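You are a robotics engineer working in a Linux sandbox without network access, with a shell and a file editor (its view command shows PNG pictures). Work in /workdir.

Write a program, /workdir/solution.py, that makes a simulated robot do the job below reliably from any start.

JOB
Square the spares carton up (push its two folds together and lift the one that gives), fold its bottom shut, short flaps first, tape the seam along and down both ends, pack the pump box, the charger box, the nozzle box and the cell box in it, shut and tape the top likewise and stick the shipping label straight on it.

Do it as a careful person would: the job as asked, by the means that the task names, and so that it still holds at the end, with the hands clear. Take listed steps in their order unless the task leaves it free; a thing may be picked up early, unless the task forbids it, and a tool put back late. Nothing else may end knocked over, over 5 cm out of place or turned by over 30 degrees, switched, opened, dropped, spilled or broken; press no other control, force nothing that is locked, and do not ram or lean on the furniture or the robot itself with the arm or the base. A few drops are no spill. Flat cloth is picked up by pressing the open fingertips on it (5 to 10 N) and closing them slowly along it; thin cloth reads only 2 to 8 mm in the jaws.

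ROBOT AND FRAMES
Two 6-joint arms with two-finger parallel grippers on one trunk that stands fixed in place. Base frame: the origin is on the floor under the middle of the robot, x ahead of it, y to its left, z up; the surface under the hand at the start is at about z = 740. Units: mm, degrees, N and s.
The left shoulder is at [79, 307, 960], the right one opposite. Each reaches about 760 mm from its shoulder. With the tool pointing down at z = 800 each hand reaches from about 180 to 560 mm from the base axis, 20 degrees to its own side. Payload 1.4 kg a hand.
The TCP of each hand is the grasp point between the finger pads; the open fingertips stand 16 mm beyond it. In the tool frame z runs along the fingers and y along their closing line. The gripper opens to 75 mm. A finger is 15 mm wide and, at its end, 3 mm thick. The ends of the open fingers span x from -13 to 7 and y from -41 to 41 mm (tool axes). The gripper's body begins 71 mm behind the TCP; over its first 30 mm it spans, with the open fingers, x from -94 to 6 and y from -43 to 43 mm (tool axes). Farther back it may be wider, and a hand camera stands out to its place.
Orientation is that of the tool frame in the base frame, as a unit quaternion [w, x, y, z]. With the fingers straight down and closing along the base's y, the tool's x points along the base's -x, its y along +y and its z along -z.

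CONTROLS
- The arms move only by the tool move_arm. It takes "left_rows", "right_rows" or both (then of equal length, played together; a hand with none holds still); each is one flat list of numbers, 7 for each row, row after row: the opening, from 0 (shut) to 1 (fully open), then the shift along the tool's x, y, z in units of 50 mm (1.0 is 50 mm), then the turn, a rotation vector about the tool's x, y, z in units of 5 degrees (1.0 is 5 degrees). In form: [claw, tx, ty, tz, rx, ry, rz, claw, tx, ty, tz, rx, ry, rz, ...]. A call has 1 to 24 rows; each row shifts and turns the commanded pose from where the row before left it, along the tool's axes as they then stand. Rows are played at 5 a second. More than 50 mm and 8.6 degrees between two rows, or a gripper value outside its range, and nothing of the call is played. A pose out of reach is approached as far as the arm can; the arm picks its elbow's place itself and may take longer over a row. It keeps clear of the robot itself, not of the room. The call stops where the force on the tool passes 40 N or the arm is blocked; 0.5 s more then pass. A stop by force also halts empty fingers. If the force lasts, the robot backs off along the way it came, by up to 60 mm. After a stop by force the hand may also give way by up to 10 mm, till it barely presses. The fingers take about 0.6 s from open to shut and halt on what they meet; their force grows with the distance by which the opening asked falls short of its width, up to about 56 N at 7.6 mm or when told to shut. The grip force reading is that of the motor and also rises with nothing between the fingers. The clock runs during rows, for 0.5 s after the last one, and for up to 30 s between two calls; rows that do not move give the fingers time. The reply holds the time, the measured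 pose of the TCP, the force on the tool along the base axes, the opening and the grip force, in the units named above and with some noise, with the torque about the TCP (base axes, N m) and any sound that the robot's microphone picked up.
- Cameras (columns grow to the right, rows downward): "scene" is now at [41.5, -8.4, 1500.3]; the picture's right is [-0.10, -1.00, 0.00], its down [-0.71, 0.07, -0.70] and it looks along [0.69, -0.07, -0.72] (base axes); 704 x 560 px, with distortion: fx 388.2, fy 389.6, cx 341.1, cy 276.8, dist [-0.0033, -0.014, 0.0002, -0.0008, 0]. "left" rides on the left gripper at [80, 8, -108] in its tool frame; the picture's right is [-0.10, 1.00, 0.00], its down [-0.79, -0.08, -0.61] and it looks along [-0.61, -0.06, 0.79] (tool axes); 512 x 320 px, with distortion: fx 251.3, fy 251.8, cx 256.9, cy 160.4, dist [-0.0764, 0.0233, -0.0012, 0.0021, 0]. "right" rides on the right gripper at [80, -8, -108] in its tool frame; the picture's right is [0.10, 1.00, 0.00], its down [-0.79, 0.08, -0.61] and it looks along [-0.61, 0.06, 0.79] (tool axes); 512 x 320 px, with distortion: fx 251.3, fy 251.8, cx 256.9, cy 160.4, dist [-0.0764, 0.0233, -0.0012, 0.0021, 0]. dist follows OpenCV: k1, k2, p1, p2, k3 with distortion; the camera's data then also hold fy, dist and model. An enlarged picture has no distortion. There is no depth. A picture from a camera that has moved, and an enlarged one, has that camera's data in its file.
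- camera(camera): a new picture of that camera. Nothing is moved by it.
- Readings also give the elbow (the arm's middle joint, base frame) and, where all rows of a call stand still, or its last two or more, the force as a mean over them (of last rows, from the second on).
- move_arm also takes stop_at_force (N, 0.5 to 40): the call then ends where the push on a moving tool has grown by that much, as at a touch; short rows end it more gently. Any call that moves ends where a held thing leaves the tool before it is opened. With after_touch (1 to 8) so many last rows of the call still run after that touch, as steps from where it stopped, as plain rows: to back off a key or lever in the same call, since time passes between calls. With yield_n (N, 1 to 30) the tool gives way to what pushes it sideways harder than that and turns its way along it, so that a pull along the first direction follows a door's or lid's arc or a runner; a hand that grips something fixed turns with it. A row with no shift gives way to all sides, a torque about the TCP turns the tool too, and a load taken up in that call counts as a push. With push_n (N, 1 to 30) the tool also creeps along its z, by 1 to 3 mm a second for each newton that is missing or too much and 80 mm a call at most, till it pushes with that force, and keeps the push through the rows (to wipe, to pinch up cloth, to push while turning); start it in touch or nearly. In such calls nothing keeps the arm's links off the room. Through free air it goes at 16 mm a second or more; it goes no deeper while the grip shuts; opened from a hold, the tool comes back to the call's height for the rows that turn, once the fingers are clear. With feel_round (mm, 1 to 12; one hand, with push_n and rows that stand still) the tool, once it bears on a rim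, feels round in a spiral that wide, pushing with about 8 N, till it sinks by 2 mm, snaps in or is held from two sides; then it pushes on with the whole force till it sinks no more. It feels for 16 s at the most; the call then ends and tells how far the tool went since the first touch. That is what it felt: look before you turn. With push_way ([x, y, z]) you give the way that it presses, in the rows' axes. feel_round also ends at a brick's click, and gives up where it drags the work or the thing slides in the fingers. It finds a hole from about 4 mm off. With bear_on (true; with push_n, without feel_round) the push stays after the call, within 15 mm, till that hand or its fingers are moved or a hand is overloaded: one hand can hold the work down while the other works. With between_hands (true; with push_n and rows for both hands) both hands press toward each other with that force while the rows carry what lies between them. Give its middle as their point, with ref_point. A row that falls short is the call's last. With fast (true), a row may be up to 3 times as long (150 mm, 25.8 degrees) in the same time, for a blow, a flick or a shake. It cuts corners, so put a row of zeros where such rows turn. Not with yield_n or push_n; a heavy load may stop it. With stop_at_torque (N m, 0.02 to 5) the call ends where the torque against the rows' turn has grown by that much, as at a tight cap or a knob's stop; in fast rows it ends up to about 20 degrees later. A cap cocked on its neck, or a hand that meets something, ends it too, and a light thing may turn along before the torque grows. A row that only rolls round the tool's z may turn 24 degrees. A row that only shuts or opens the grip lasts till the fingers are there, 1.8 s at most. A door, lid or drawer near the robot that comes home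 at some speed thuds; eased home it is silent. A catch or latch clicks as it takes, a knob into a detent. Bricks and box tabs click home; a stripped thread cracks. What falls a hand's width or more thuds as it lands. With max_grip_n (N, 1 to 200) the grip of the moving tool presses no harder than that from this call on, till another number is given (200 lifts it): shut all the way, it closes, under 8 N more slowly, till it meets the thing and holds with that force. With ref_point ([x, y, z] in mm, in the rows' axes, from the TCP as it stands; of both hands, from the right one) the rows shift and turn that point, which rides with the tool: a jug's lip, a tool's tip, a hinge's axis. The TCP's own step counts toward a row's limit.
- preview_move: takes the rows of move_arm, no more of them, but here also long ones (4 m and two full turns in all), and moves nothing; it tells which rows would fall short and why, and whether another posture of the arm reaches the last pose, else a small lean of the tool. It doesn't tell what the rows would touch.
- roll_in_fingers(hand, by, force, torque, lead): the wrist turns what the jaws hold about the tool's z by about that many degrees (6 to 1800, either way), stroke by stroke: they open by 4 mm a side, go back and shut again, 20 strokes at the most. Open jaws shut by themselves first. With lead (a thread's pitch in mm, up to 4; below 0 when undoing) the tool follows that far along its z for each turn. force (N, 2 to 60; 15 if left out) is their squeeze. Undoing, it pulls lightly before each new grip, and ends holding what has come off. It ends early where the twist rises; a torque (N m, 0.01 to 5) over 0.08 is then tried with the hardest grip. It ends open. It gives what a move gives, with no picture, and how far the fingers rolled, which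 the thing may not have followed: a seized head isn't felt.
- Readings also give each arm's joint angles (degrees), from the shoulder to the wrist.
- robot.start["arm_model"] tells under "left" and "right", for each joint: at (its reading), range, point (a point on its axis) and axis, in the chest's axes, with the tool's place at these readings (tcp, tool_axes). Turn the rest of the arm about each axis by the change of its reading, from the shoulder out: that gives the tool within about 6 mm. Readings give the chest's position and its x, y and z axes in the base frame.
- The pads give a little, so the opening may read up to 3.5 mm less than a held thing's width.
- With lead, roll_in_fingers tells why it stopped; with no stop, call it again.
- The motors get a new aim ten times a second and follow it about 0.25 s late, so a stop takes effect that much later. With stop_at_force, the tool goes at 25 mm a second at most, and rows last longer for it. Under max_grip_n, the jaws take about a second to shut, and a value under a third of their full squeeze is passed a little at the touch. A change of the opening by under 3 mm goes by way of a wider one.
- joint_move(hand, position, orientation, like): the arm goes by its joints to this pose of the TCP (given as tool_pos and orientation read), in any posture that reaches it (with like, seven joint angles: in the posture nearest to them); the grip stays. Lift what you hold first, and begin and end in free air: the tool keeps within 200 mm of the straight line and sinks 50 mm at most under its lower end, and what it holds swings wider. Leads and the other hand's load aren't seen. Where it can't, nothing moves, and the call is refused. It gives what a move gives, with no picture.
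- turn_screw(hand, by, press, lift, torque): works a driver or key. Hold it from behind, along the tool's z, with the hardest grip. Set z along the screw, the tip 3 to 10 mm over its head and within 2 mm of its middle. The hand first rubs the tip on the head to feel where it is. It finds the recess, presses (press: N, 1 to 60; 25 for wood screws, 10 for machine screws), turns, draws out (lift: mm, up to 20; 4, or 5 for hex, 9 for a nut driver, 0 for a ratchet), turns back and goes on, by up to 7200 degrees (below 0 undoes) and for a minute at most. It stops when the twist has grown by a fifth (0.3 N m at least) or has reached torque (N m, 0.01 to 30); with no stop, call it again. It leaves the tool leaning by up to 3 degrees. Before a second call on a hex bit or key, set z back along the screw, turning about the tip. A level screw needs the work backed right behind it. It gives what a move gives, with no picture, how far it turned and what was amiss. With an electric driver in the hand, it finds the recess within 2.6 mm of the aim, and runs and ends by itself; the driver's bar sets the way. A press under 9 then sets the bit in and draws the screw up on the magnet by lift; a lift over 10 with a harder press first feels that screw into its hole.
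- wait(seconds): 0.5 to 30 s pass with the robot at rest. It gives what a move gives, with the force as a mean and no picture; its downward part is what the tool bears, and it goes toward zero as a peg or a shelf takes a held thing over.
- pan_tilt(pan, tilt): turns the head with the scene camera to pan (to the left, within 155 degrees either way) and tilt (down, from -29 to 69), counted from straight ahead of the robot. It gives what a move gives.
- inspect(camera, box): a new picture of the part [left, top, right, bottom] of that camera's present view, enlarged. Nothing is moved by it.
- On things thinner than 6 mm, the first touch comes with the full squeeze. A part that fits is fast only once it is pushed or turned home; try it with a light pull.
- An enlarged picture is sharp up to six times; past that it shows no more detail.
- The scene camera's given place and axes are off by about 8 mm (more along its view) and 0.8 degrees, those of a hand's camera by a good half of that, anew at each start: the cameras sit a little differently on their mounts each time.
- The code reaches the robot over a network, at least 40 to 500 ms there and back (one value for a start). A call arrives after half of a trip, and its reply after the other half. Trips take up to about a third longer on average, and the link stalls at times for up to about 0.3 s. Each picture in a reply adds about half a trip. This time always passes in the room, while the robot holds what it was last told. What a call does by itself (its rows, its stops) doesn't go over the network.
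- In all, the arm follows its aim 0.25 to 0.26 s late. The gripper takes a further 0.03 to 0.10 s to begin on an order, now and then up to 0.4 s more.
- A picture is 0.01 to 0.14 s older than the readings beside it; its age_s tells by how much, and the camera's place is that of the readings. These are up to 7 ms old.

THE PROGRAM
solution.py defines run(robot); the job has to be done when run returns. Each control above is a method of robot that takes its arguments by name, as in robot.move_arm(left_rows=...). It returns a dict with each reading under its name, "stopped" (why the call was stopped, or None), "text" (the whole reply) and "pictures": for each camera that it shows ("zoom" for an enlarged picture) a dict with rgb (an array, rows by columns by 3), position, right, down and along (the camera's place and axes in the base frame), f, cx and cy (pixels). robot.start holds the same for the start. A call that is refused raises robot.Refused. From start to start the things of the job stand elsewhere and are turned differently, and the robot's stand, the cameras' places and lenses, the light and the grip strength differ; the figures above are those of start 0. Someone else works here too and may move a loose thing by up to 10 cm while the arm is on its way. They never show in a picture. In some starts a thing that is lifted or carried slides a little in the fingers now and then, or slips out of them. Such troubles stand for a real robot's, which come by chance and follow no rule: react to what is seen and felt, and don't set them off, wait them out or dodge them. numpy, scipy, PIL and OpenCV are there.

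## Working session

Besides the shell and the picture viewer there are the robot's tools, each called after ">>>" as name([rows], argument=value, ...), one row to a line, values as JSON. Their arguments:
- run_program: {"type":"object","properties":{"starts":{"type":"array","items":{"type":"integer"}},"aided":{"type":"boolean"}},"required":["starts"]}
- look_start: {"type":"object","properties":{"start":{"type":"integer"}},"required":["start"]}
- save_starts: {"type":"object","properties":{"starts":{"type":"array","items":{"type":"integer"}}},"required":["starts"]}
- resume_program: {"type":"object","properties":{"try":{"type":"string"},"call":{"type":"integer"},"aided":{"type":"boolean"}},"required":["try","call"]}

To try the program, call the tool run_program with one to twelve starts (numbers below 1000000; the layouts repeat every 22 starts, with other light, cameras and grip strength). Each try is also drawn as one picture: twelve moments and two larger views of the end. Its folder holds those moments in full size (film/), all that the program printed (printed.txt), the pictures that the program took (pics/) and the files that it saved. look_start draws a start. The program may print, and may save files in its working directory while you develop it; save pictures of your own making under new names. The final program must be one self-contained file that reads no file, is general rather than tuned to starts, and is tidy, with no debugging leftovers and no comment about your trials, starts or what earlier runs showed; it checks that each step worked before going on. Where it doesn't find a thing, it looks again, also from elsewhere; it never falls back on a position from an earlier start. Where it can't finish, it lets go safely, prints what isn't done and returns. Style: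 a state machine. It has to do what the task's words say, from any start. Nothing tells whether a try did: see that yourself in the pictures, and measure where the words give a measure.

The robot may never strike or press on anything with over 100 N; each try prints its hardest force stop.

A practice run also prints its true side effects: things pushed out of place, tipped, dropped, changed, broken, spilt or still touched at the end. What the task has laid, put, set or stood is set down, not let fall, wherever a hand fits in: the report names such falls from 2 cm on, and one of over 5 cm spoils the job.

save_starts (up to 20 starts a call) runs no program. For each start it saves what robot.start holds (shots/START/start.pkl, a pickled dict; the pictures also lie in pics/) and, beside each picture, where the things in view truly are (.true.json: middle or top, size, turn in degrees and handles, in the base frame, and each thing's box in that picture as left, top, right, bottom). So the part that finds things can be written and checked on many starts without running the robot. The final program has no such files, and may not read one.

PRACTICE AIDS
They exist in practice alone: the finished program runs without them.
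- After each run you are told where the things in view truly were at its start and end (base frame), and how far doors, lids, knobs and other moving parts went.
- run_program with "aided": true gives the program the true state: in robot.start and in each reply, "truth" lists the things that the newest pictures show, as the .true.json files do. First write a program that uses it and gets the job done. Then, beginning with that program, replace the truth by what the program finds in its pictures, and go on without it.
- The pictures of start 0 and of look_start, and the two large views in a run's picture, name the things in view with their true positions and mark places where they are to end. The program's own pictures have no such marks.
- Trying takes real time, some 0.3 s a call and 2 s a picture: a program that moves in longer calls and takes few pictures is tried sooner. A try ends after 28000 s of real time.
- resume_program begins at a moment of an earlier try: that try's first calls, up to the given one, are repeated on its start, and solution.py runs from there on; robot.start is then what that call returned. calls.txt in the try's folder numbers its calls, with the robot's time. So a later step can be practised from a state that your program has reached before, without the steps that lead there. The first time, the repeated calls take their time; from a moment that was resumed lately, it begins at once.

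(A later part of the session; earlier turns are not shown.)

```bash
cd /workdir; ls; wc -l src/* dev/hooks.py dev/mock.py dev/build.py; cat src/1_geom.py src/2_arm.py
```

```text
__pycache__
dev
pics
runs
shots
solution.py
src
start0
   118 src/1_geom.py
   254 src/2_arm.py
   202 src/3_things.py
   115 src/4_body.py
   442 src/5_eyes.py
   868 src/6_job.py
   149 dev/hooks.py
    62 dev/mock.py
    21 dev/build.py
  2231 total
"""Squares the spares carton up, shuts and tapes its bottom, packs it, shuts and tapes its top, labels it.

The job is a state machine (class Job). Each state looks with the head camera, plans the hands' poses
against a model of the room, acts, and looks again to see whether the step worked.
Units: mm, degrees, N; base frame unless said otherwise.
"""
import itertools
import math
from collections import Counter, namedtuple

import cv2
import numpy as np
from scipy.optimize import least_squares, minimize
from scipy.sparse.csgraph import dijkstra
from scipy.spatial.distance import cdist
from scipy.spatial.transform import Rotation

# ---------------------------------------------------------------------------------------------- geometry

EYE = np.eye(3)
AHEAD, LEFT, UP = EYE
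TABLE_Z = 740.0

Block = namedtuple("Block", "centre axes half")


class Trouble(Exception):
    """A step did not go as it should."""


def vec(*parts):
    return np.array(parts, float)


def unit(v):
    v = np.asarray(v, float)
    return v / np.linalg.norm(v, axis=-1, keepdims=True)


def cos_sin(degrees):
    return np.cos(np.radians(degrees)), np.sin(np.radians(degrees))


def wrap(degrees, period=360):
    return (degrees + period / 2) % period - period / 2


def heading(v):
    return math.degrees(math.atan2(v[1], v[0]))


def turn(axis, degrees):
    """Rotation about an axis; an array of angles gives an array of rotations."""
    x, y, z = unit(axis)
    cross = np.array([[0, -z, y], [z, 0, -x], [-y, x, 0]])
    c, s = cos_sin(np.asarray(degrees, float)[..., None, None])
    return EYE + s * cross + (1 - c) * (cross @ cross)


def yawed(degrees):
    return turn(UP, degrees)


def rotation_vector(axes):
    return np.degrees(Rotation.from_matrix(axes).as_rotvec())


def rotation_of(vector):
    return Rotation.from_rotvec(np.radians(vector)).as_matrix()


def tool_axes(pointing, closing):
    """Tool frame whose fingers lie along pointing and close as nearly as may be along closing."""
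    z = unit(pointing)
    y = unit(closing - z * (closing @ z))
    return np.column_stack([np.cross(y, z), y, z])


def string_of_balls(start, end, count, radius):
    """Balls (x, y, z, radius) along a line; start and end may be arrays of points."""
    share = np.linspace(0, 1, count)[:, None]
    centres = np.asarray(start, float)[..., None, :] * (1 - share) + np.asarray(end, float)[..., None, :] * share
    return np.concatenate([centres, np.full(centres.shape[:-1] + (1,), float(radius))], -1)


def placed(balls, origin, axes):
    """Balls given in a frame, moved to where that frame (or each of an array of frames) stands."""
    centres = balls[:, :3] @ np.swapaxes(axes, -1, -2) + origin[..., None, :]
    return np.concatenate([centres, np.broadcast_to(balls[:, 3:], centres.shape[:-1] + (1,))], -1)


def gaps_to_blocks(balls, blocks):
    """Each ball's distance from the nearest block, below zero inside one."""
    nearest = np.full(balls.shape[:-1], 1e3, np.float32)
    points = balls[..., :3].astype(np.float32).reshape(-1, 3).T
    for block in blocks:
        axes = block.axes.T.astype(np.float32)
        out = np.abs(axes @ points - (axes @ block.centre)[:, None].astype(np.float32))
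        out -= block.half[:, None].astype(np.float32)
        gap = np.sqrt((np.maximum(out, 0) ** 2).sum(0)) + np.minimum(out.max(0), 0)
        np.minimum(nearest, gap.reshape(nearest.shape), out=nearest)
    return nearest - balls[..., 3]


def thinned(balls):
    """Fewer balls that fill about the same room."""
    balls = balls.reshape(-1, 4)
    balls = balls[np.argsort(-balls[:, 3])]
    return balls[np.unique((balls[:, :3] // 24).astype(int), axis=0, return_index=True)[1]] + vec(0, 0, 0, 4)


def gaps_to_balls(balls, others):
    """Each ball's distance from the nearest of the other balls."""
    points = balls[..., :3].reshape(-1, 3)
    gaps = [(cdist(points[k:k + 2000], others[:, :3]) - others[:, 3]).min(1) for k in range(0, len(points), 2000)]
    return np.concatenate(gaps).reshape(balls.shape[:-1]) - balls[..., 3]


# ---------------------------------------------------------------------------------------------- the arms

JOINT_LOW = vec(-148, -88, 26, -88, 2, -118)
JOINT_HIGH = vec(173, 118, 175, 88, 178, 118)
JOINT_STIFFNESS = vec(80, 80, 80, 10, 10, 10)  # N m per radian
JOINT_TRAVEL = vec(1.0, 0.9, 0.7, 0.5, 0.4, 0.25)  # how much a degree of each joint counts in a route
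UPPER_ARM, FOREARM, WRIST, HAND = vec(0, 0, 264), vec(245, 0, 60), vec(74, 0, 0), vec(166.3, 0, -44)
LEVEL = np.array([[0, 0, 1], [0, 1, 0], [-1, 0, 0.0]])  # tool axes with the fingers pointing ahead
FINGERTIP = vec(0, 0, 16)
TIP_HALF = vec(6, 3, 0)  # half the size of the shut fingertips
FULL_OPENING = 75.0
FINGER_EDGES = unit([(0, 0.3, -1), (0, -0.3, -1), (-0.97, 0.3, -1), (-0.97, -0.3, -1)])  # from the tip; they are slippery
TRUNK = [Block(vec(-100, 0, 600), EYE, vec(260, 440, 293)), Block(vec(-35, 0, 1200), EYE, vec(30, 35, 310)),
         Block(vec(10, 0, 1490), EYE, vec(55, 70, 50))]

Load = namedtuple("Load", "balls weight middle")  # what a hand holds, in the tool frame
NO_LOAD = Load(np.zeros((0, 4)), 0.0, np.zeros(3))

# One moment of a contact: the fingertip (or the finger named by finger, -1 or 1 along the tool's y) lies
# on point and pushes with force; into is the direction into the surface.
# how tells whether any part of the finger will do, only its tip, or only its tip so square on that it grips.
ANYHOW, BY_TIP, GRIPPING = range(3)
Touch = namedtuple("Touch", "point into force blocks opening finger how", defaults=(0.0, 0, BY_TIP))
Plan = namedtuple("Plan", "free pressing axes cost")  # joint angles without and with the push


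def hand_balls(side, opening):
    """The gripper in the tool frame, without the last 14 mm of its fingers."""
    parts = [string_of_balls((-44, 0, -110), (-44, 0, -166), 2, 35),
             string_of_balls((15, 0, -118), (55, 8 * side, -118), 3, 8), [[82, 8 * side, -116, 18]]]
    for x in (-4, -44, -84):
        parts += [string_of_balls((x, -35, z), (x, 35, z), 2, 10) for z in (-68, -91)]
    outline = np.vstack([np.linspace((6, 2), (6, -58), 7), np.linspace((-19, 2), (-90, -58), 9),
                         np.linspace((-12, -12), (-40, -54), 4)])
    x, z = outline.T
    for y in (-1, 1):
        parts.append(np.column_stack([x, y * (opening / 2 + 3 + (16 - z) * 0.31), z, 0 * z]))
        if opening > 10:
            parts.append(np.column_stack([x, y * opening / 2 + 0 * z, z, 0 * z])[:16:2])
    return np.vstack(parts)


class Arm:
    """One arm: its geometry, what it was last told and what it holds."""

    def __init__(self, name):
        self.name = name
        self.side = 1 if name == "left" else -1
        self.base = vec(60, 300 * self.side, 960)
        self.offsets = np.zeros(6)  # how far each joint truly stands from its reading
        self.told = self.read = None
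        self.opening = FULL_OPENING
        self.width = FULL_OPENING
        self.load = NO_LOAD

    def chain(self, q):
        """The tool's place and axes, the joints' places and the joints' axes."""
        q = q + self.offsets
        way = -self.side
        axes = yawed(way * q[..., 0])
        hinge = axes[..., 1]
        shoulder = self.base + axes @ vec(20, 0, 0)
        axes = axes @ turn(LEFT, q[..., 1])
        elbow = shoulder + axes @ UPPER_ARM
        axes = axes @ turn(LEFT, q[..., 2] - 90)
        wrist = elbow + axes @ FOREARM
        axes = axes @ turn(LEFT, q[..., 3])
        knuckle, swing = wrist + axes @ WRIST, -way * axes[..., 2]
        axes = axes @ yawed(-way * (q[..., 4] - 90)) @ turn(AHEAD, way * q[..., 5])
        points = [self.base + 0 * elbow, shoulder, elbow, wrist, knuckle, knuckle]
        lines = [way * UP + 0 * elbow, hinge, hinge, hinge, swing, way * axes[..., 0]]
        return knuckle + axes @ HAND, axes @ LEVEL, np.stack(points, -2), np.stack(lines, -2)

    def pose(self, q=None):
        return self.chain(self.read if q is None else q)[:2]

    def tip(self):
        place, axes = self.pose()
        return place + axes @ FINGERTIP

    def joints(self, place, axes):
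        """Joint angles for poses; for a pose out of reach the elbow comes out straight, past its limit."""
        way = -self.side
        knuckle = place - axes @ (LEVEL.T @ HAND) - self.base
        swing = np.degrees(np.arctan2(knuckle[..., 1], knuckle[..., 0]))
        rest = yawed(-swing) @ axes @ LEVEL.T
        bend = np.degrees(np.arcsin(np.clip(rest[..., 1, 0], -1, 1)))
        pitch = np.degrees(np.arctan2(-rest[..., 2, 0], rest[..., 0, 0]))
        roll = np.degrees(np.arctan2(-rest[..., 1, 2], rest[..., 1, 1]))
        c, s = cos_sin(pitch)
        out = np.hypot(knuckle[..., 0], knuckle[..., 1]) - 20 - WRIST[0] * c
        high = knuckle[..., 2] + WRIST[0] * s
        span, upper, fore = np.hypot(out, high), UPPER_ARM[2], np.linalg.norm(FOREARM)

        def corner(a, b, opposite):
            return np.degrees(np.arccos(np.clip((a * a + b * b - opposite * opposite) / (2 * a * b), -1, 1)))

        lift = np.degrees(np.arctan2(out, high)) - corner(upper, span, fore)
        elbow = 180 - corner(upper, fore, span) + math.degrees(math.atan2(FOREARM[2], FOREARM[0]))
        q = np.stack([way * swing, lift, elbow, wrap(pitch - lift - elbow + 90), 90 - way * bend, way * roll], -1)
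        return q - self.offsets

    @staticmethod
    def play_left(q):
        """Degrees to the nearest joint limit."""
        return np.minimum(q - JOINT_LOW, JOINT_HIGH - q).min(-1)

    def give(self, q, point, force):
        """How far the soft joints give way when the hand exerts force at point."""
        _, _, points, lines = self.chain(q)
        torque = (np.cross(np.asarray(point)[..., None, :] - points, force) * lines).sum(-1) / 1000
        return np.degrees(torque / JOINT_STIFFNESS)

    def bearing(self, q):
        """What has to be told for the arm to stand at q with its load."""
        place, axes = self.pose(q)
        return q + self.give(q, place + axes @ self.load.middle, UP * self.load.weight)

    def push(self, point):
        """The force exerted at point, reckoned from how far the joints have given way."""
        weight = 1 / vec(0.4, 0.4, 0.4, 0.06, 0.06, 0.06) * np.radians(JOINT_STIFFNESS)
        each = np.column_stack([self.give(self.read, point, force) * weight for force in EYE])
        return np.linalg.lstsq(each, (self.told - self.bearing(self.read)) * weight, rcond=None)[0]

    def balls(self, q=None, opening=None):
        """The arm and its load as balls, and for each the share of the usual clearance that it needs."""
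        place, axes, points, _ = self.chain(self.read if q is None else q)
        hand = hand_balls(self.side, self.width if opening is None else opening)
        balls = np.concatenate([placed(np.vstack([hand, self.load.balls]), place, axes),
                                string_of_balls(points[..., 4, :], points[..., 3, :], 2, 36),
                                string_of_balls(points[..., 3, :], points[..., 2, :], 6, 42)], -2)
        need = np.ones(balls.shape[-2])
        need[:len(hand)] = np.minimum(1, 0.1 + (16 - hand[:, 2]) / 100)
        return balls, need

    def clearance(self, q, blocks, others=None, opening=None):
        """Distance from the blocks and, less a wider berth, from the other arm's balls."""
        balls, need = self.balls(q, opening)
        gap = (gaps_to_blocks(balls, list(blocks) + TRUNK) / need).min(-1)
        if others is not None:
            gap = np.minimum(gap, (gaps_to_balls(balls, others) / need).min(-1) - 15)
        return gap

    def any_axes(self, near):
        """A spread of the tool orientations that this arm can take near a point."""
        bend, pitch, roll = np.array(list(itertools.product(range(-77, 78, 11), range(-10, 111, 10),
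                                                            range(-110, 111, 20)))).T
        return yawed(heading(near - self.base)) @ turn(LEFT, pitch) @ yawed(bend) @ turn(AHEAD, roll) @ LEVEL

    def cost(self, free, pressing, blocks, others=None, opening=None, wanted=True):
        """How tight each of some postures is: well under 1 is roomy, 5 is touching or at a joint's limit."""
        play = np.minimum(self.play_left(free), self.play_left(pressing))
        cost = np.full(play.shape, 1e6)
        able = (play > 0) & wanted
        if able.any():
            gap = self.clearance(free[able], blocks, others, opening)
            twist = np.linalg.norm((pressing - free)[able], axis=-1)
            cost[able] = (np.exp(np.minimum((11 - gap) / 7, 12)) + np.exp((5 - play[able]) / 4)
                          + 0.3 * (twist / 25) ** 2)
        return cost

    def touching(self, touch, axes):
        """Joint angles, without and with the push, for a touch made with the tool turned to axes."""
        tip = touch.point - touch.into * (np.abs(touch.into @ axes) @ TIP_HALF)[..., None]
        free = self.joints(tip - axes @ (FINGERTIP + vec(0, touch.finger * touch.opening / 2, 0)), axes)
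        return free, free + self.give(free, tip, touch.force)

    def plan(self, touches, choices=None, others=None, swivel=24):
        """The roomiest run of tool orientations for a run of touches.

        choices holds the orientations allowed (one array, or one for each touch, matched by index), others
        the other arm's balls at each touch; the choice changes by swivel degrees a touch at the most.
        """
        if choices is None:
            choices = self.any_axes(touches[len(touches) // 2].point)
        if np.ndim(choices) == 3:
            choices = [choices] * len(touches)
        flat = choices[0].reshape(-1, 9)
        total, came_from, postures = None, [], []
        for k, touch in enumerate(touches):
            postures.append(self.touching(touch, choices[k]))
            cost = np.zeros(len(choices[k]))
            if touch.how != ANYHOW:
                rake = np.degrees(np.arcsin((-touch.into @ choices[k] @ FINGER_EDGES.T).min(-1)))
                cost += np.exp((10 - rake) / 6)
            if touch.how == GRIPPING:
                slant = np.degrees(np.arccos(choices[k][..., 2] @ touch.into * 0.9999))
                cost += np.exp(np.minimum(slant - 33, 50) / 5)
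            cost += self.cost(*postures[-1], touch.blocks, None if others is None else others[k], touch.opening,
                              cost < 8)
            if total is not None:
                best = np.argsort(total)[:300]
                apart = np.degrees(np.arccos(np.clip((flat @ flat[best].T - 1) / 2, -1, 1)))
                ways = total[best] + np.where(apart <= swivel + 0.5, 0.15 * (apart / 20) ** 2, 1e6)
                came_from.append(best[ways.argmin(1)])
                cost = cost + ways.min(1)
            total = cost
        picks = [int(total.argmin())]
        for back in reversed(came_from):
            picks.insert(0, back[picks[0]])
        return Plan(*(np.array([postures[k][part][i] for k, i in enumerate(picks)]) for part in (0, 1)),
                    np.array([choices[k][i] for k, i in enumerate(picks)]), float(total.min()) / len(touches))

    def line(self, start, end):
        """Joint angles that take the tool along a straight line."""
        (a, first), (b, last) = self.pose(start), self.pose(end)
        swing = rotation_vector(last @ first.T)
        count = 1 + int(max(np.linalg.norm(b - a) / 25, np.linalg.norm(swing) / 8))
        share = np.arange(1, count + 1)[:, None] / count
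        return self.joints(a + (b - a) * share, rotation_of(swing * share) @ first)

    def shifted(self, q, shift):
        place, axes = self.pose(q)
        return self.joints(place + shift, axes)

    def route(self, goal, blocks, others, berth=22.0):
        """Joint angles that lead from where the arm is to goal, clear of everything; None if there are none."""
        ends = np.array([np.clip(self.read, JOINT_LOW, JOINT_HIGH), goal])
        end_places, end_gaps = self.pose(ends)[0], self.clearance(ends, blocks, others)

        def clear(q):
            near = cdist(self.pose(q)[0], end_places) * 0.15 + end_gaps - 1.5
            return self.clearance(q, blocks, others) >= np.minimum(berth, near.min(1))

        def leg_clear(a, b):
            return clear(np.linspace(a, b, 2 + int(np.abs((b - a) * JOINT_TRAVEL).max() / 1.5))).all()

        if leg_clear(*ends):
            return ends[1:]
        chance = np.random.default_rng(0)
        for spread in (22, 45):
            between = ends[0] + (ends[1] - ends[0]) * chance.uniform(-0.1, 1.1, (500, 1)).clip(0, 1)
            between = between + chance.normal(0, spread, (500, 6)) * chance.uniform(0.3, 1, (500, 1))
            between = between[self.play_left(between) > 3]
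            nodes = np.vstack([ends, between[clear(between)][:160]])
            lengths = cdist(nodes * JOINT_TRAVEL, nodes * JOINT_TRAVEL) + 6
            known = set()
            for _ in range(400):
                before = dijkstra(lengths, indices=0, return_predecessors=True)[1]
                if before[1] < 0:
                    break
                way = [1]
                while way[0]:
                    way.insert(0, before[way[0]])
                for a, b in zip(way, way[1:]):
                    if (a, b) not in known and not leg_clear(nodes[a], nodes[b]):
                        lengths[a, b] = lengths[b, a] = 0
                        break
                    known.add((a, b))
                else:
                    return nodes[way[1:]]
        return None
```

```bash
cd /workdir; cat src/3_things.py src/4_body.py
```

```text
# ---------------------------------------------------------------------------------------------- the things

HALF_LENGTH, HALF_WIDTH, HALF_HEIGHT = 121.75, 86.75, 50.75  # the carton, to the middle of its card
CARD = 3.5
FLAP = 86.0
SHORT_HINGE = 47.0
SIDES = {"left": (0, 1), "right": (0, -1), "far": (1, 0), "near": (-1, 0)}  # outward, across and along
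SHORT_FLAPS, LONG_FLAPS = ("left", "right"), ("far", "near")


def sheet(start, end, reach):
    """The four corners of a sheet that reaches out from the edge start-end."""
    return np.array([start, end, end + reach, start + reach])


def sheet_block(corners):
    first, second = corners[1] - corners[0], corners[3] - corners[0]
    axes = np.column_stack([unit(first), unit(second), unit(np.cross(first, second))])
    return Block(corners.mean(0), axes, vec(np.linalg.norm(first), np.linalg.norm(second), CARD) / 2)


class Tube:
    """The carton as it lies on one long wall, from flat (angle 0) to square (angle 90); its far end may be shut."""

    def __init__(self, x, y, yaw, angle, shut=False):
        self.foot = vec(x, y, TABLE_Z + CARD / 2)  # the middle of the wall that lies on the table
        self.yaw, self.angle, self.shut = yaw, angle, shut
        self.ahead, self.along = yawed(yaw)[:, 0], yawed(yaw)[:, 1]

    def bent(self, angle):
        return Tube(*self.foot[:2], self.yaw, angle)

    def slope(self):
        c, s = cos_sin(self.angle)
        return UP * s - self.along * c

    def on_wall(self, side, up):
        """A point on the outside of the left (1) or right (-1) wall, and the direction into that wall."""
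        into = side * np.cross(self.ahead, self.slope())
        return self.foot + self.along * side * HALF_LENGTH + self.slope() * up - into * CARD / 2, into

    def sheets(self):
        low = [self.foot + self.along * side * HALF_LENGTH for side in (1, -1)]
        high = [corner + self.slope() * 2 * HALF_WIDTH + UP * max(0, CARD - self.angle / 4) for corner in low]
        walls = ((low[0], low[1], HALF_HEIGHT), (high[0], high[1], HALF_HEIGHT),
                 (low[0], high[0], SHORT_HINGE), (low[1], high[1], SHORT_HINGE))
        return [sheet(a - self.ahead * (hinge + FLAP), b - self.ahead * (hinge + FLAP),
                      self.ahead * (2 * hinge + FLAP * (2 - self.shut))) for a, b, hinge in walls]

    def blocks(self):
        return [sheet_block(corners) for corners in self.sheets()]

    def middle(self):
        return self.foot + self.slope() * HALF_WIDTH


class Carton:
    """The squared carton standing on its lower flaps (stilts) or on its shut bottom.

    flaps holds how far each upper flap is folded inward; yaw 0 puts the seam along the base's y, and skew
    is how far the end walls are out of square.
    """

    def __init__(self, x, y, yaw, stilts, flaps=None, skew=0.0):
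        self.yaw, self.stilts, self.skew = yaw, stilts, skew
        self.centre = vec(x, y, TABLE_Z + HALF_HEIGHT + (FLAP if stilts else CARD / 2))
        self.axes = yawed(yaw)
        self.across, self.along = yawed(yaw + skew)[:, 0], self.axes[:, 1]
        self.flaps = dict.fromkeys(SIDES, 0.0) | (flaps or {})
        self.top = self.centre + UP * (HALF_HEIGHT + CARD / 2)

    def folded(self, **flaps):
        return Carton(*self.centre[:2], self.yaw, self.stilts, self.flaps | flaps, self.skew)

    def moved(self, x, y, yaw):
        return Carton(x, y, yaw, self.stilts, self.flaps, self.skew)

    def hinge(self, side):
        """The middle of a flap's hinge, the outward direction there, and half the hinge."""
        across, along = SIDES[side]
        middle = self.centre + self.across * across * HALF_WIDTH + self.along * along * HALF_LENGTH
        if side in SHORT_FLAPS:
            out = vec(-self.across[1], self.across[0], 0) * along
            return middle + UP * SHORT_HINGE, out, self.across * (HALF_WIDTH - CARD)
        return middle + UP * HALF_HEIGHT, self.axes[:, 0] * across, self.along * (HALF_LENGTH - CARD / 2)

    def on_flap(self, side, up, aside=0.0):
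        """A point on the outside of a flap, and the direction into the flap."""
        middle, out, half = self.hinge(side)
        c, s = cos_sin(self.flaps[side])
        into = -out * c - UP * s
        return middle + (UP * c - out * s) * up + unit(half) * aside - into * CARD / 2, into

    def flap_sheet(self, side):
        middle, out, half = self.hinge(side)
        c, s = cos_sin(self.flaps[side])
        return sheet(middle - half, middle + half, (UP * c - out * s) * FLAP)

    def wall_sheet(self, side):
        middle = self.hinge(side)[0]
        half = self.across * HALF_WIDTH if side in SHORT_FLAPS else self.along * HALF_LENGTH
        return sheet(middle - half, middle + half, UP * (TABLE_Z - middle[2]))

    def sheets(self):
        return [self.flap_sheet(side) for side in SIDES] + [self.wall_sheet(side) for side in SIDES]

    def blocks(self):
        return [sheet_block(corners) for corners in self.sheets()]


ROLLER, ROLL = vec(141, -50, 0), vec(31, 8, 0)  # in the gun's own frame
ROLLER_RADIUS = 12.5
GUN_BALLS = np.vstack([string_of_balls(ROLLER - UP * 14, ROLLER + UP * 14, 3, 13), [[112, -32, 0, 22]],
                       [[*(ROLL + yawed(a) @ AHEAD * 27), 29] for a in range(0, 360, 45)],
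                       string_of_balls((-15, -17, 0), (-140, -17, 0), 6, 16)])


class Gun:
    """The tape gun as it lies on the table; its own x runs from the handle to the roller."""

    def __init__(self, x, y, yaw):
        self.centre, self.yaw, self.axes = vec(x, y, TABLE_Z + 29), yaw, yawed(yaw)

    def blocks(self):
        parts = ((ROLL, (54, 54, 29)), ((120, -38, 0), (34, 25, 29)), ((-78, -17, 0), (76, 13, 17)))
        return [Block(self.centre + self.axes @ middle, self.axes, vec(*half)) for middle, half in parts]


class Grip:
    """Where the tool sits on a thing, in the thing's own frame; the thing's x leans the fingers, its y is pinched."""

    def __init__(self, place, lean, side, width, load):
        c, s = cos_sin(lean)
        self.place, self.axes, self.width = place, tool_axes(AHEAD * s - UP * c, LEFT * side), width
        self.load = Load(placed(load.balls, -place @ self.axes, self.axes.T), load.weight,
                         (load.middle - place) @ self.axes)

    def tool_pose(self, centre, axes):
        return centre + axes @ self.place, axes @ self.axes

    def thing_pose(self, place, axes):
        axes = axes @ self.axes.T
        return place - axes @ self.place, axes


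GUN_LOAD = Load(GUN_BALLS, 4.8, vec(25, 0, -3))
TAPING_GRIP = Grip(vec(-55, -17, -6), 15, -1, 22, GUN_LOAD)  # with the hand's camera toward the roll
CARRYING_GRIPS = [Grip(vec(-70, -17, -6), lean, 1, 22, GUN_LOAD) for lean in (10, 22, 34)]


def taping_axes(along, tilt):
    """The gun's axes as it rolls along a direction, roller down, its handle tilted forward by tilt."""
    c, s = cos_sin(tilt)
    x, y = -UP * c - along * s, UP * s - along * c
    return np.column_stack([x, y, np.cross(x, y)])


BOX_SIZES = {"pump": vec(105, 36, 34), "charger": vec(85, 46, 34), "nozzle": vec(70, 44, 28), "cell": vec(60, 36, 22)}
LABEL_SIZE = vec(114, 76)
LABEL_Z = 815.0


def box_block(name, x, y, yaw, floor=TABLE_Z):
    return Block(vec(x, y, floor + BOX_SIZES[name][2] / 2), yawed(yaw), BOX_SIZES[name] / 2)


def box_grip(name, lean, side, depth):
    """A grip across a box's middle, with the fingertips depth below its top."""
    length, width, height = BOX_SIZES[name]
    reach = vec(length - height, 0, 0) / 2
    balls = np.vstack([string_of_balls(LEFT * y - reach, LEFT * y + reach, 4, height / 2)
                       for y in ((width - height) / 2, (height - width) / 2)])
    c, s = cos_sin(lean)
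    place = UP * (height / 2 - depth) - (AHEAD * s - UP * c) * FINGERTIP[2]
    return Grip(place, lean, side, width, Load(balls, length * width * height * 1e-5, np.zeros(3)))


def box_corners(block):
    return block.centre + np.array(list(itertools.product((-1, 1), repeat=3))) * block.half @ block.axes.T


def leaflet_blocks(x, y, yaw):
    """The leaflet's easel, from the middle of its foot."""
    leaning = yawed(yaw) @ turn(LEFT, 20)
    return [Block(vec(x, y, TABLE_Z) + leaning @ vec(40, 0, 141), leaning, vec(40, 210, 141))]


def feeder_block(label):
    return Block(label.centre + label.axes @ vec(26, 0, -38), label.axes, vec(59, 60, 37))


def label_block(x, y, yaw, height=LABEL_Z):
    return Block(vec(x, y, height), yawed(yaw), vec(*LABEL_SIZE / 2, 0))


def gun_red_parts(centre, axes):
    """The corners of the roll's hub and of the handle."""
    hub = ROLL + CIRCLE * 35.7 + UP * 27
    handle = np.vstack([vec(x, -17, 0) + CIRCLE[:, (2, 0, 1)] * (0, 13.4, 18.8) for x in (-154, -30)])
    return [centre + part @ axes.T for part in (hub, handle)]


# ---------------------------------------------------------------------------------------------- moving

class Slipped(Trouble):
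    """What a hand held has left it."""


class Body:
    """Sends joint paths to the robot and keeps its readings."""

    def __init__(self, robot):
        self.robot = robot
        self.left, self.right = self.arms = Arm("left"), Arm("right")
        self.sounds = ""
        self.take(robot.start)
        for arm in self.arms:
            arm.told = arm.read

    def other(self, arm):
        return self.right if arm is self.left else self.left

    def take(self, reply):
        for arm in self.arms:
            if arm.name + "_joint angles" in reply:
                arm.read = np.delete(np.array(reply[arm.name + "_joint angles"], float), 2)
                arm.width = reply[arm.name + "_grip_width"]
        self.sounds += str(reply.get("heard") or "")
        return reply

    def wait(self, seconds):
        self.take(self.robot.wait(seconds=seconds))

    def reset(self, arm):
        """Tells the arm to stand where it is, so that the commanded pose is known again."""
        q = np.clip(arm.read, JOINT_LOW + 1, JOINT_HIGH - 1)
        place, axes = Arm(arm.name).pose(q)
        x, y, z, w = Rotation.from_matrix(axes).as_quat().tolist()
        try:
            self.take(self.robot.joint_move(hand=arm.name, position=place.tolist(), orientation=[w, x, y, z],
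                                            like=np.insert(q, 2, 0).tolist()))
        except self.robot.Refused:
            return
        arm.told = q

    @staticmethod
    def rows(arm, joints, opening):
        """move_arm's rows that take the arm's commanded pose through these joint angles."""
        places, axes = Arm(arm.name).pose(np.vstack([arm.told, joints]))
        shifts = np.einsum("ni,nij->nj", np.diff(places, axis=0), axes[:-1]) / 50
        swings = rotation_vector(np.swapaxes(axes[:-1], 1, 2) @ axes[1:]) / 5
        return np.column_stack([np.full(len(shifts), opening / FULL_OPENING), shifts, swings])

    @staticmethod
    def spread(starts, paths, pace):
        """Cuts paths of equally many legs into rows of about pace mm."""
        rows = {arm: [] for arm in paths}
        for k in range(len(next(iter(paths.values())))):
            legs = {arm: (path[k - 1] if k else starts[arm], path[k]) for arm, path in paths.items()}
            count = 1
            for arm, (a, b) in legs.items():
                places, axes = arm.pose(np.linspace(a, b, 9))
                shift = np.linalg.norm(np.diff(places, axis=0), axis=1).max()
                swing = np.linalg.norm(rotation_vector(np.swapaxes(axes[:-1], 1, 2) @ axes[1:]), axis=1).max()
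                count = max(count, math.ceil(8 * max(shift / pace, swing / min(8.0, pace / 3))))
            for arm, (a, b) in legs.items():
                rows[arm].extend(np.linspace(a, b, count + 1)[1:])
        return {arm: np.array(joints) for arm, joints in rows.items()}

    def move(self, paths, pace=15.0, settle=2, jolts=1, **options):
        """Plays joint paths, one for each arm named, together; then stands still for settle rows.

        It goes on after as many stops by force as jolts says.
        """
        paths = {arm: np.clip(np.reshape(path, (-1, 6)), JOINT_LOW + 0.3, JOINT_HIGH - 0.3)
                 for arm, path in paths.items()}
        left_over = self.spread({arm: arm.told for arm in paths}, paths, pace)
        left_over = {arm: np.vstack([joints] + [joints[-1]] * settle) for arm, joints in left_over.items()}
        while len(next(iter(left_over.values()))):
            rows = {arm.name + "_rows": self.rows(arm, joints[:24], arm.opening).ravel().tolist()
                    for arm, joints in left_over.items()}
            reply = self.take(self.robot.move_arm(**rows, **options))
            for arm, joints in left_over.items():
                arm.told = arm.read if reply["stopped"] else joints[:24][-1]
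            if reply["stopped"]:
                jolts -= "left the tool" not in reply["stopped"]
                if jolts < 0:
                    raise Trouble(reply["stopped"])
                if "left the tool" in reply["stopped"] and any(
                        arm.load is not NO_LOAD and f"({arm.name}" in reply["stopped"] for arm in paths):
                    raise Slipped(reply["stopped"])
                row = int(reply["stopped"].split("row")[1].split()[0].strip(":,"))
                rest = {arm: joints[min(row, len(joints) - 1):] for arm, joints in left_over.items()}
                left_over = self.spread({arm: arm.told for arm in paths}, rest, pace + 1)
            elif "out of reach" in reply["text"]:
                for arm in paths:
                    self.reset(arm)
                raise Trouble("a pose was out of reach")
            else:
                left_over = {arm: joints[24:] for arm, joints in left_over.items()}

    def grip(self, arm, opening, force=200):
        """Opens or shuts one hand where it stands."""
        arm.opening = opening
        self.move({arm: arm.told}, settle=6 if force < 200 else 4, max_grip_n=force)

    def trim(self, arm, q, rounds=2):
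        """Goes to q in free air and takes out the sag of the joints; tells how far off it had to aim."""
        self.move({arm: arm.bearing(q)})
        for _ in range(rounds):
            miss = arm.pose(q)[0] - arm.pose()[0]
            if np.linalg.norm(miss) < 1.5:
                break
            self.move({arm: arm.shifted(arm.told, miss.clip(-12, 12))})
        return arm.pose(arm.told)[0] - arm.pose(arm.bearing(q))[0]
```

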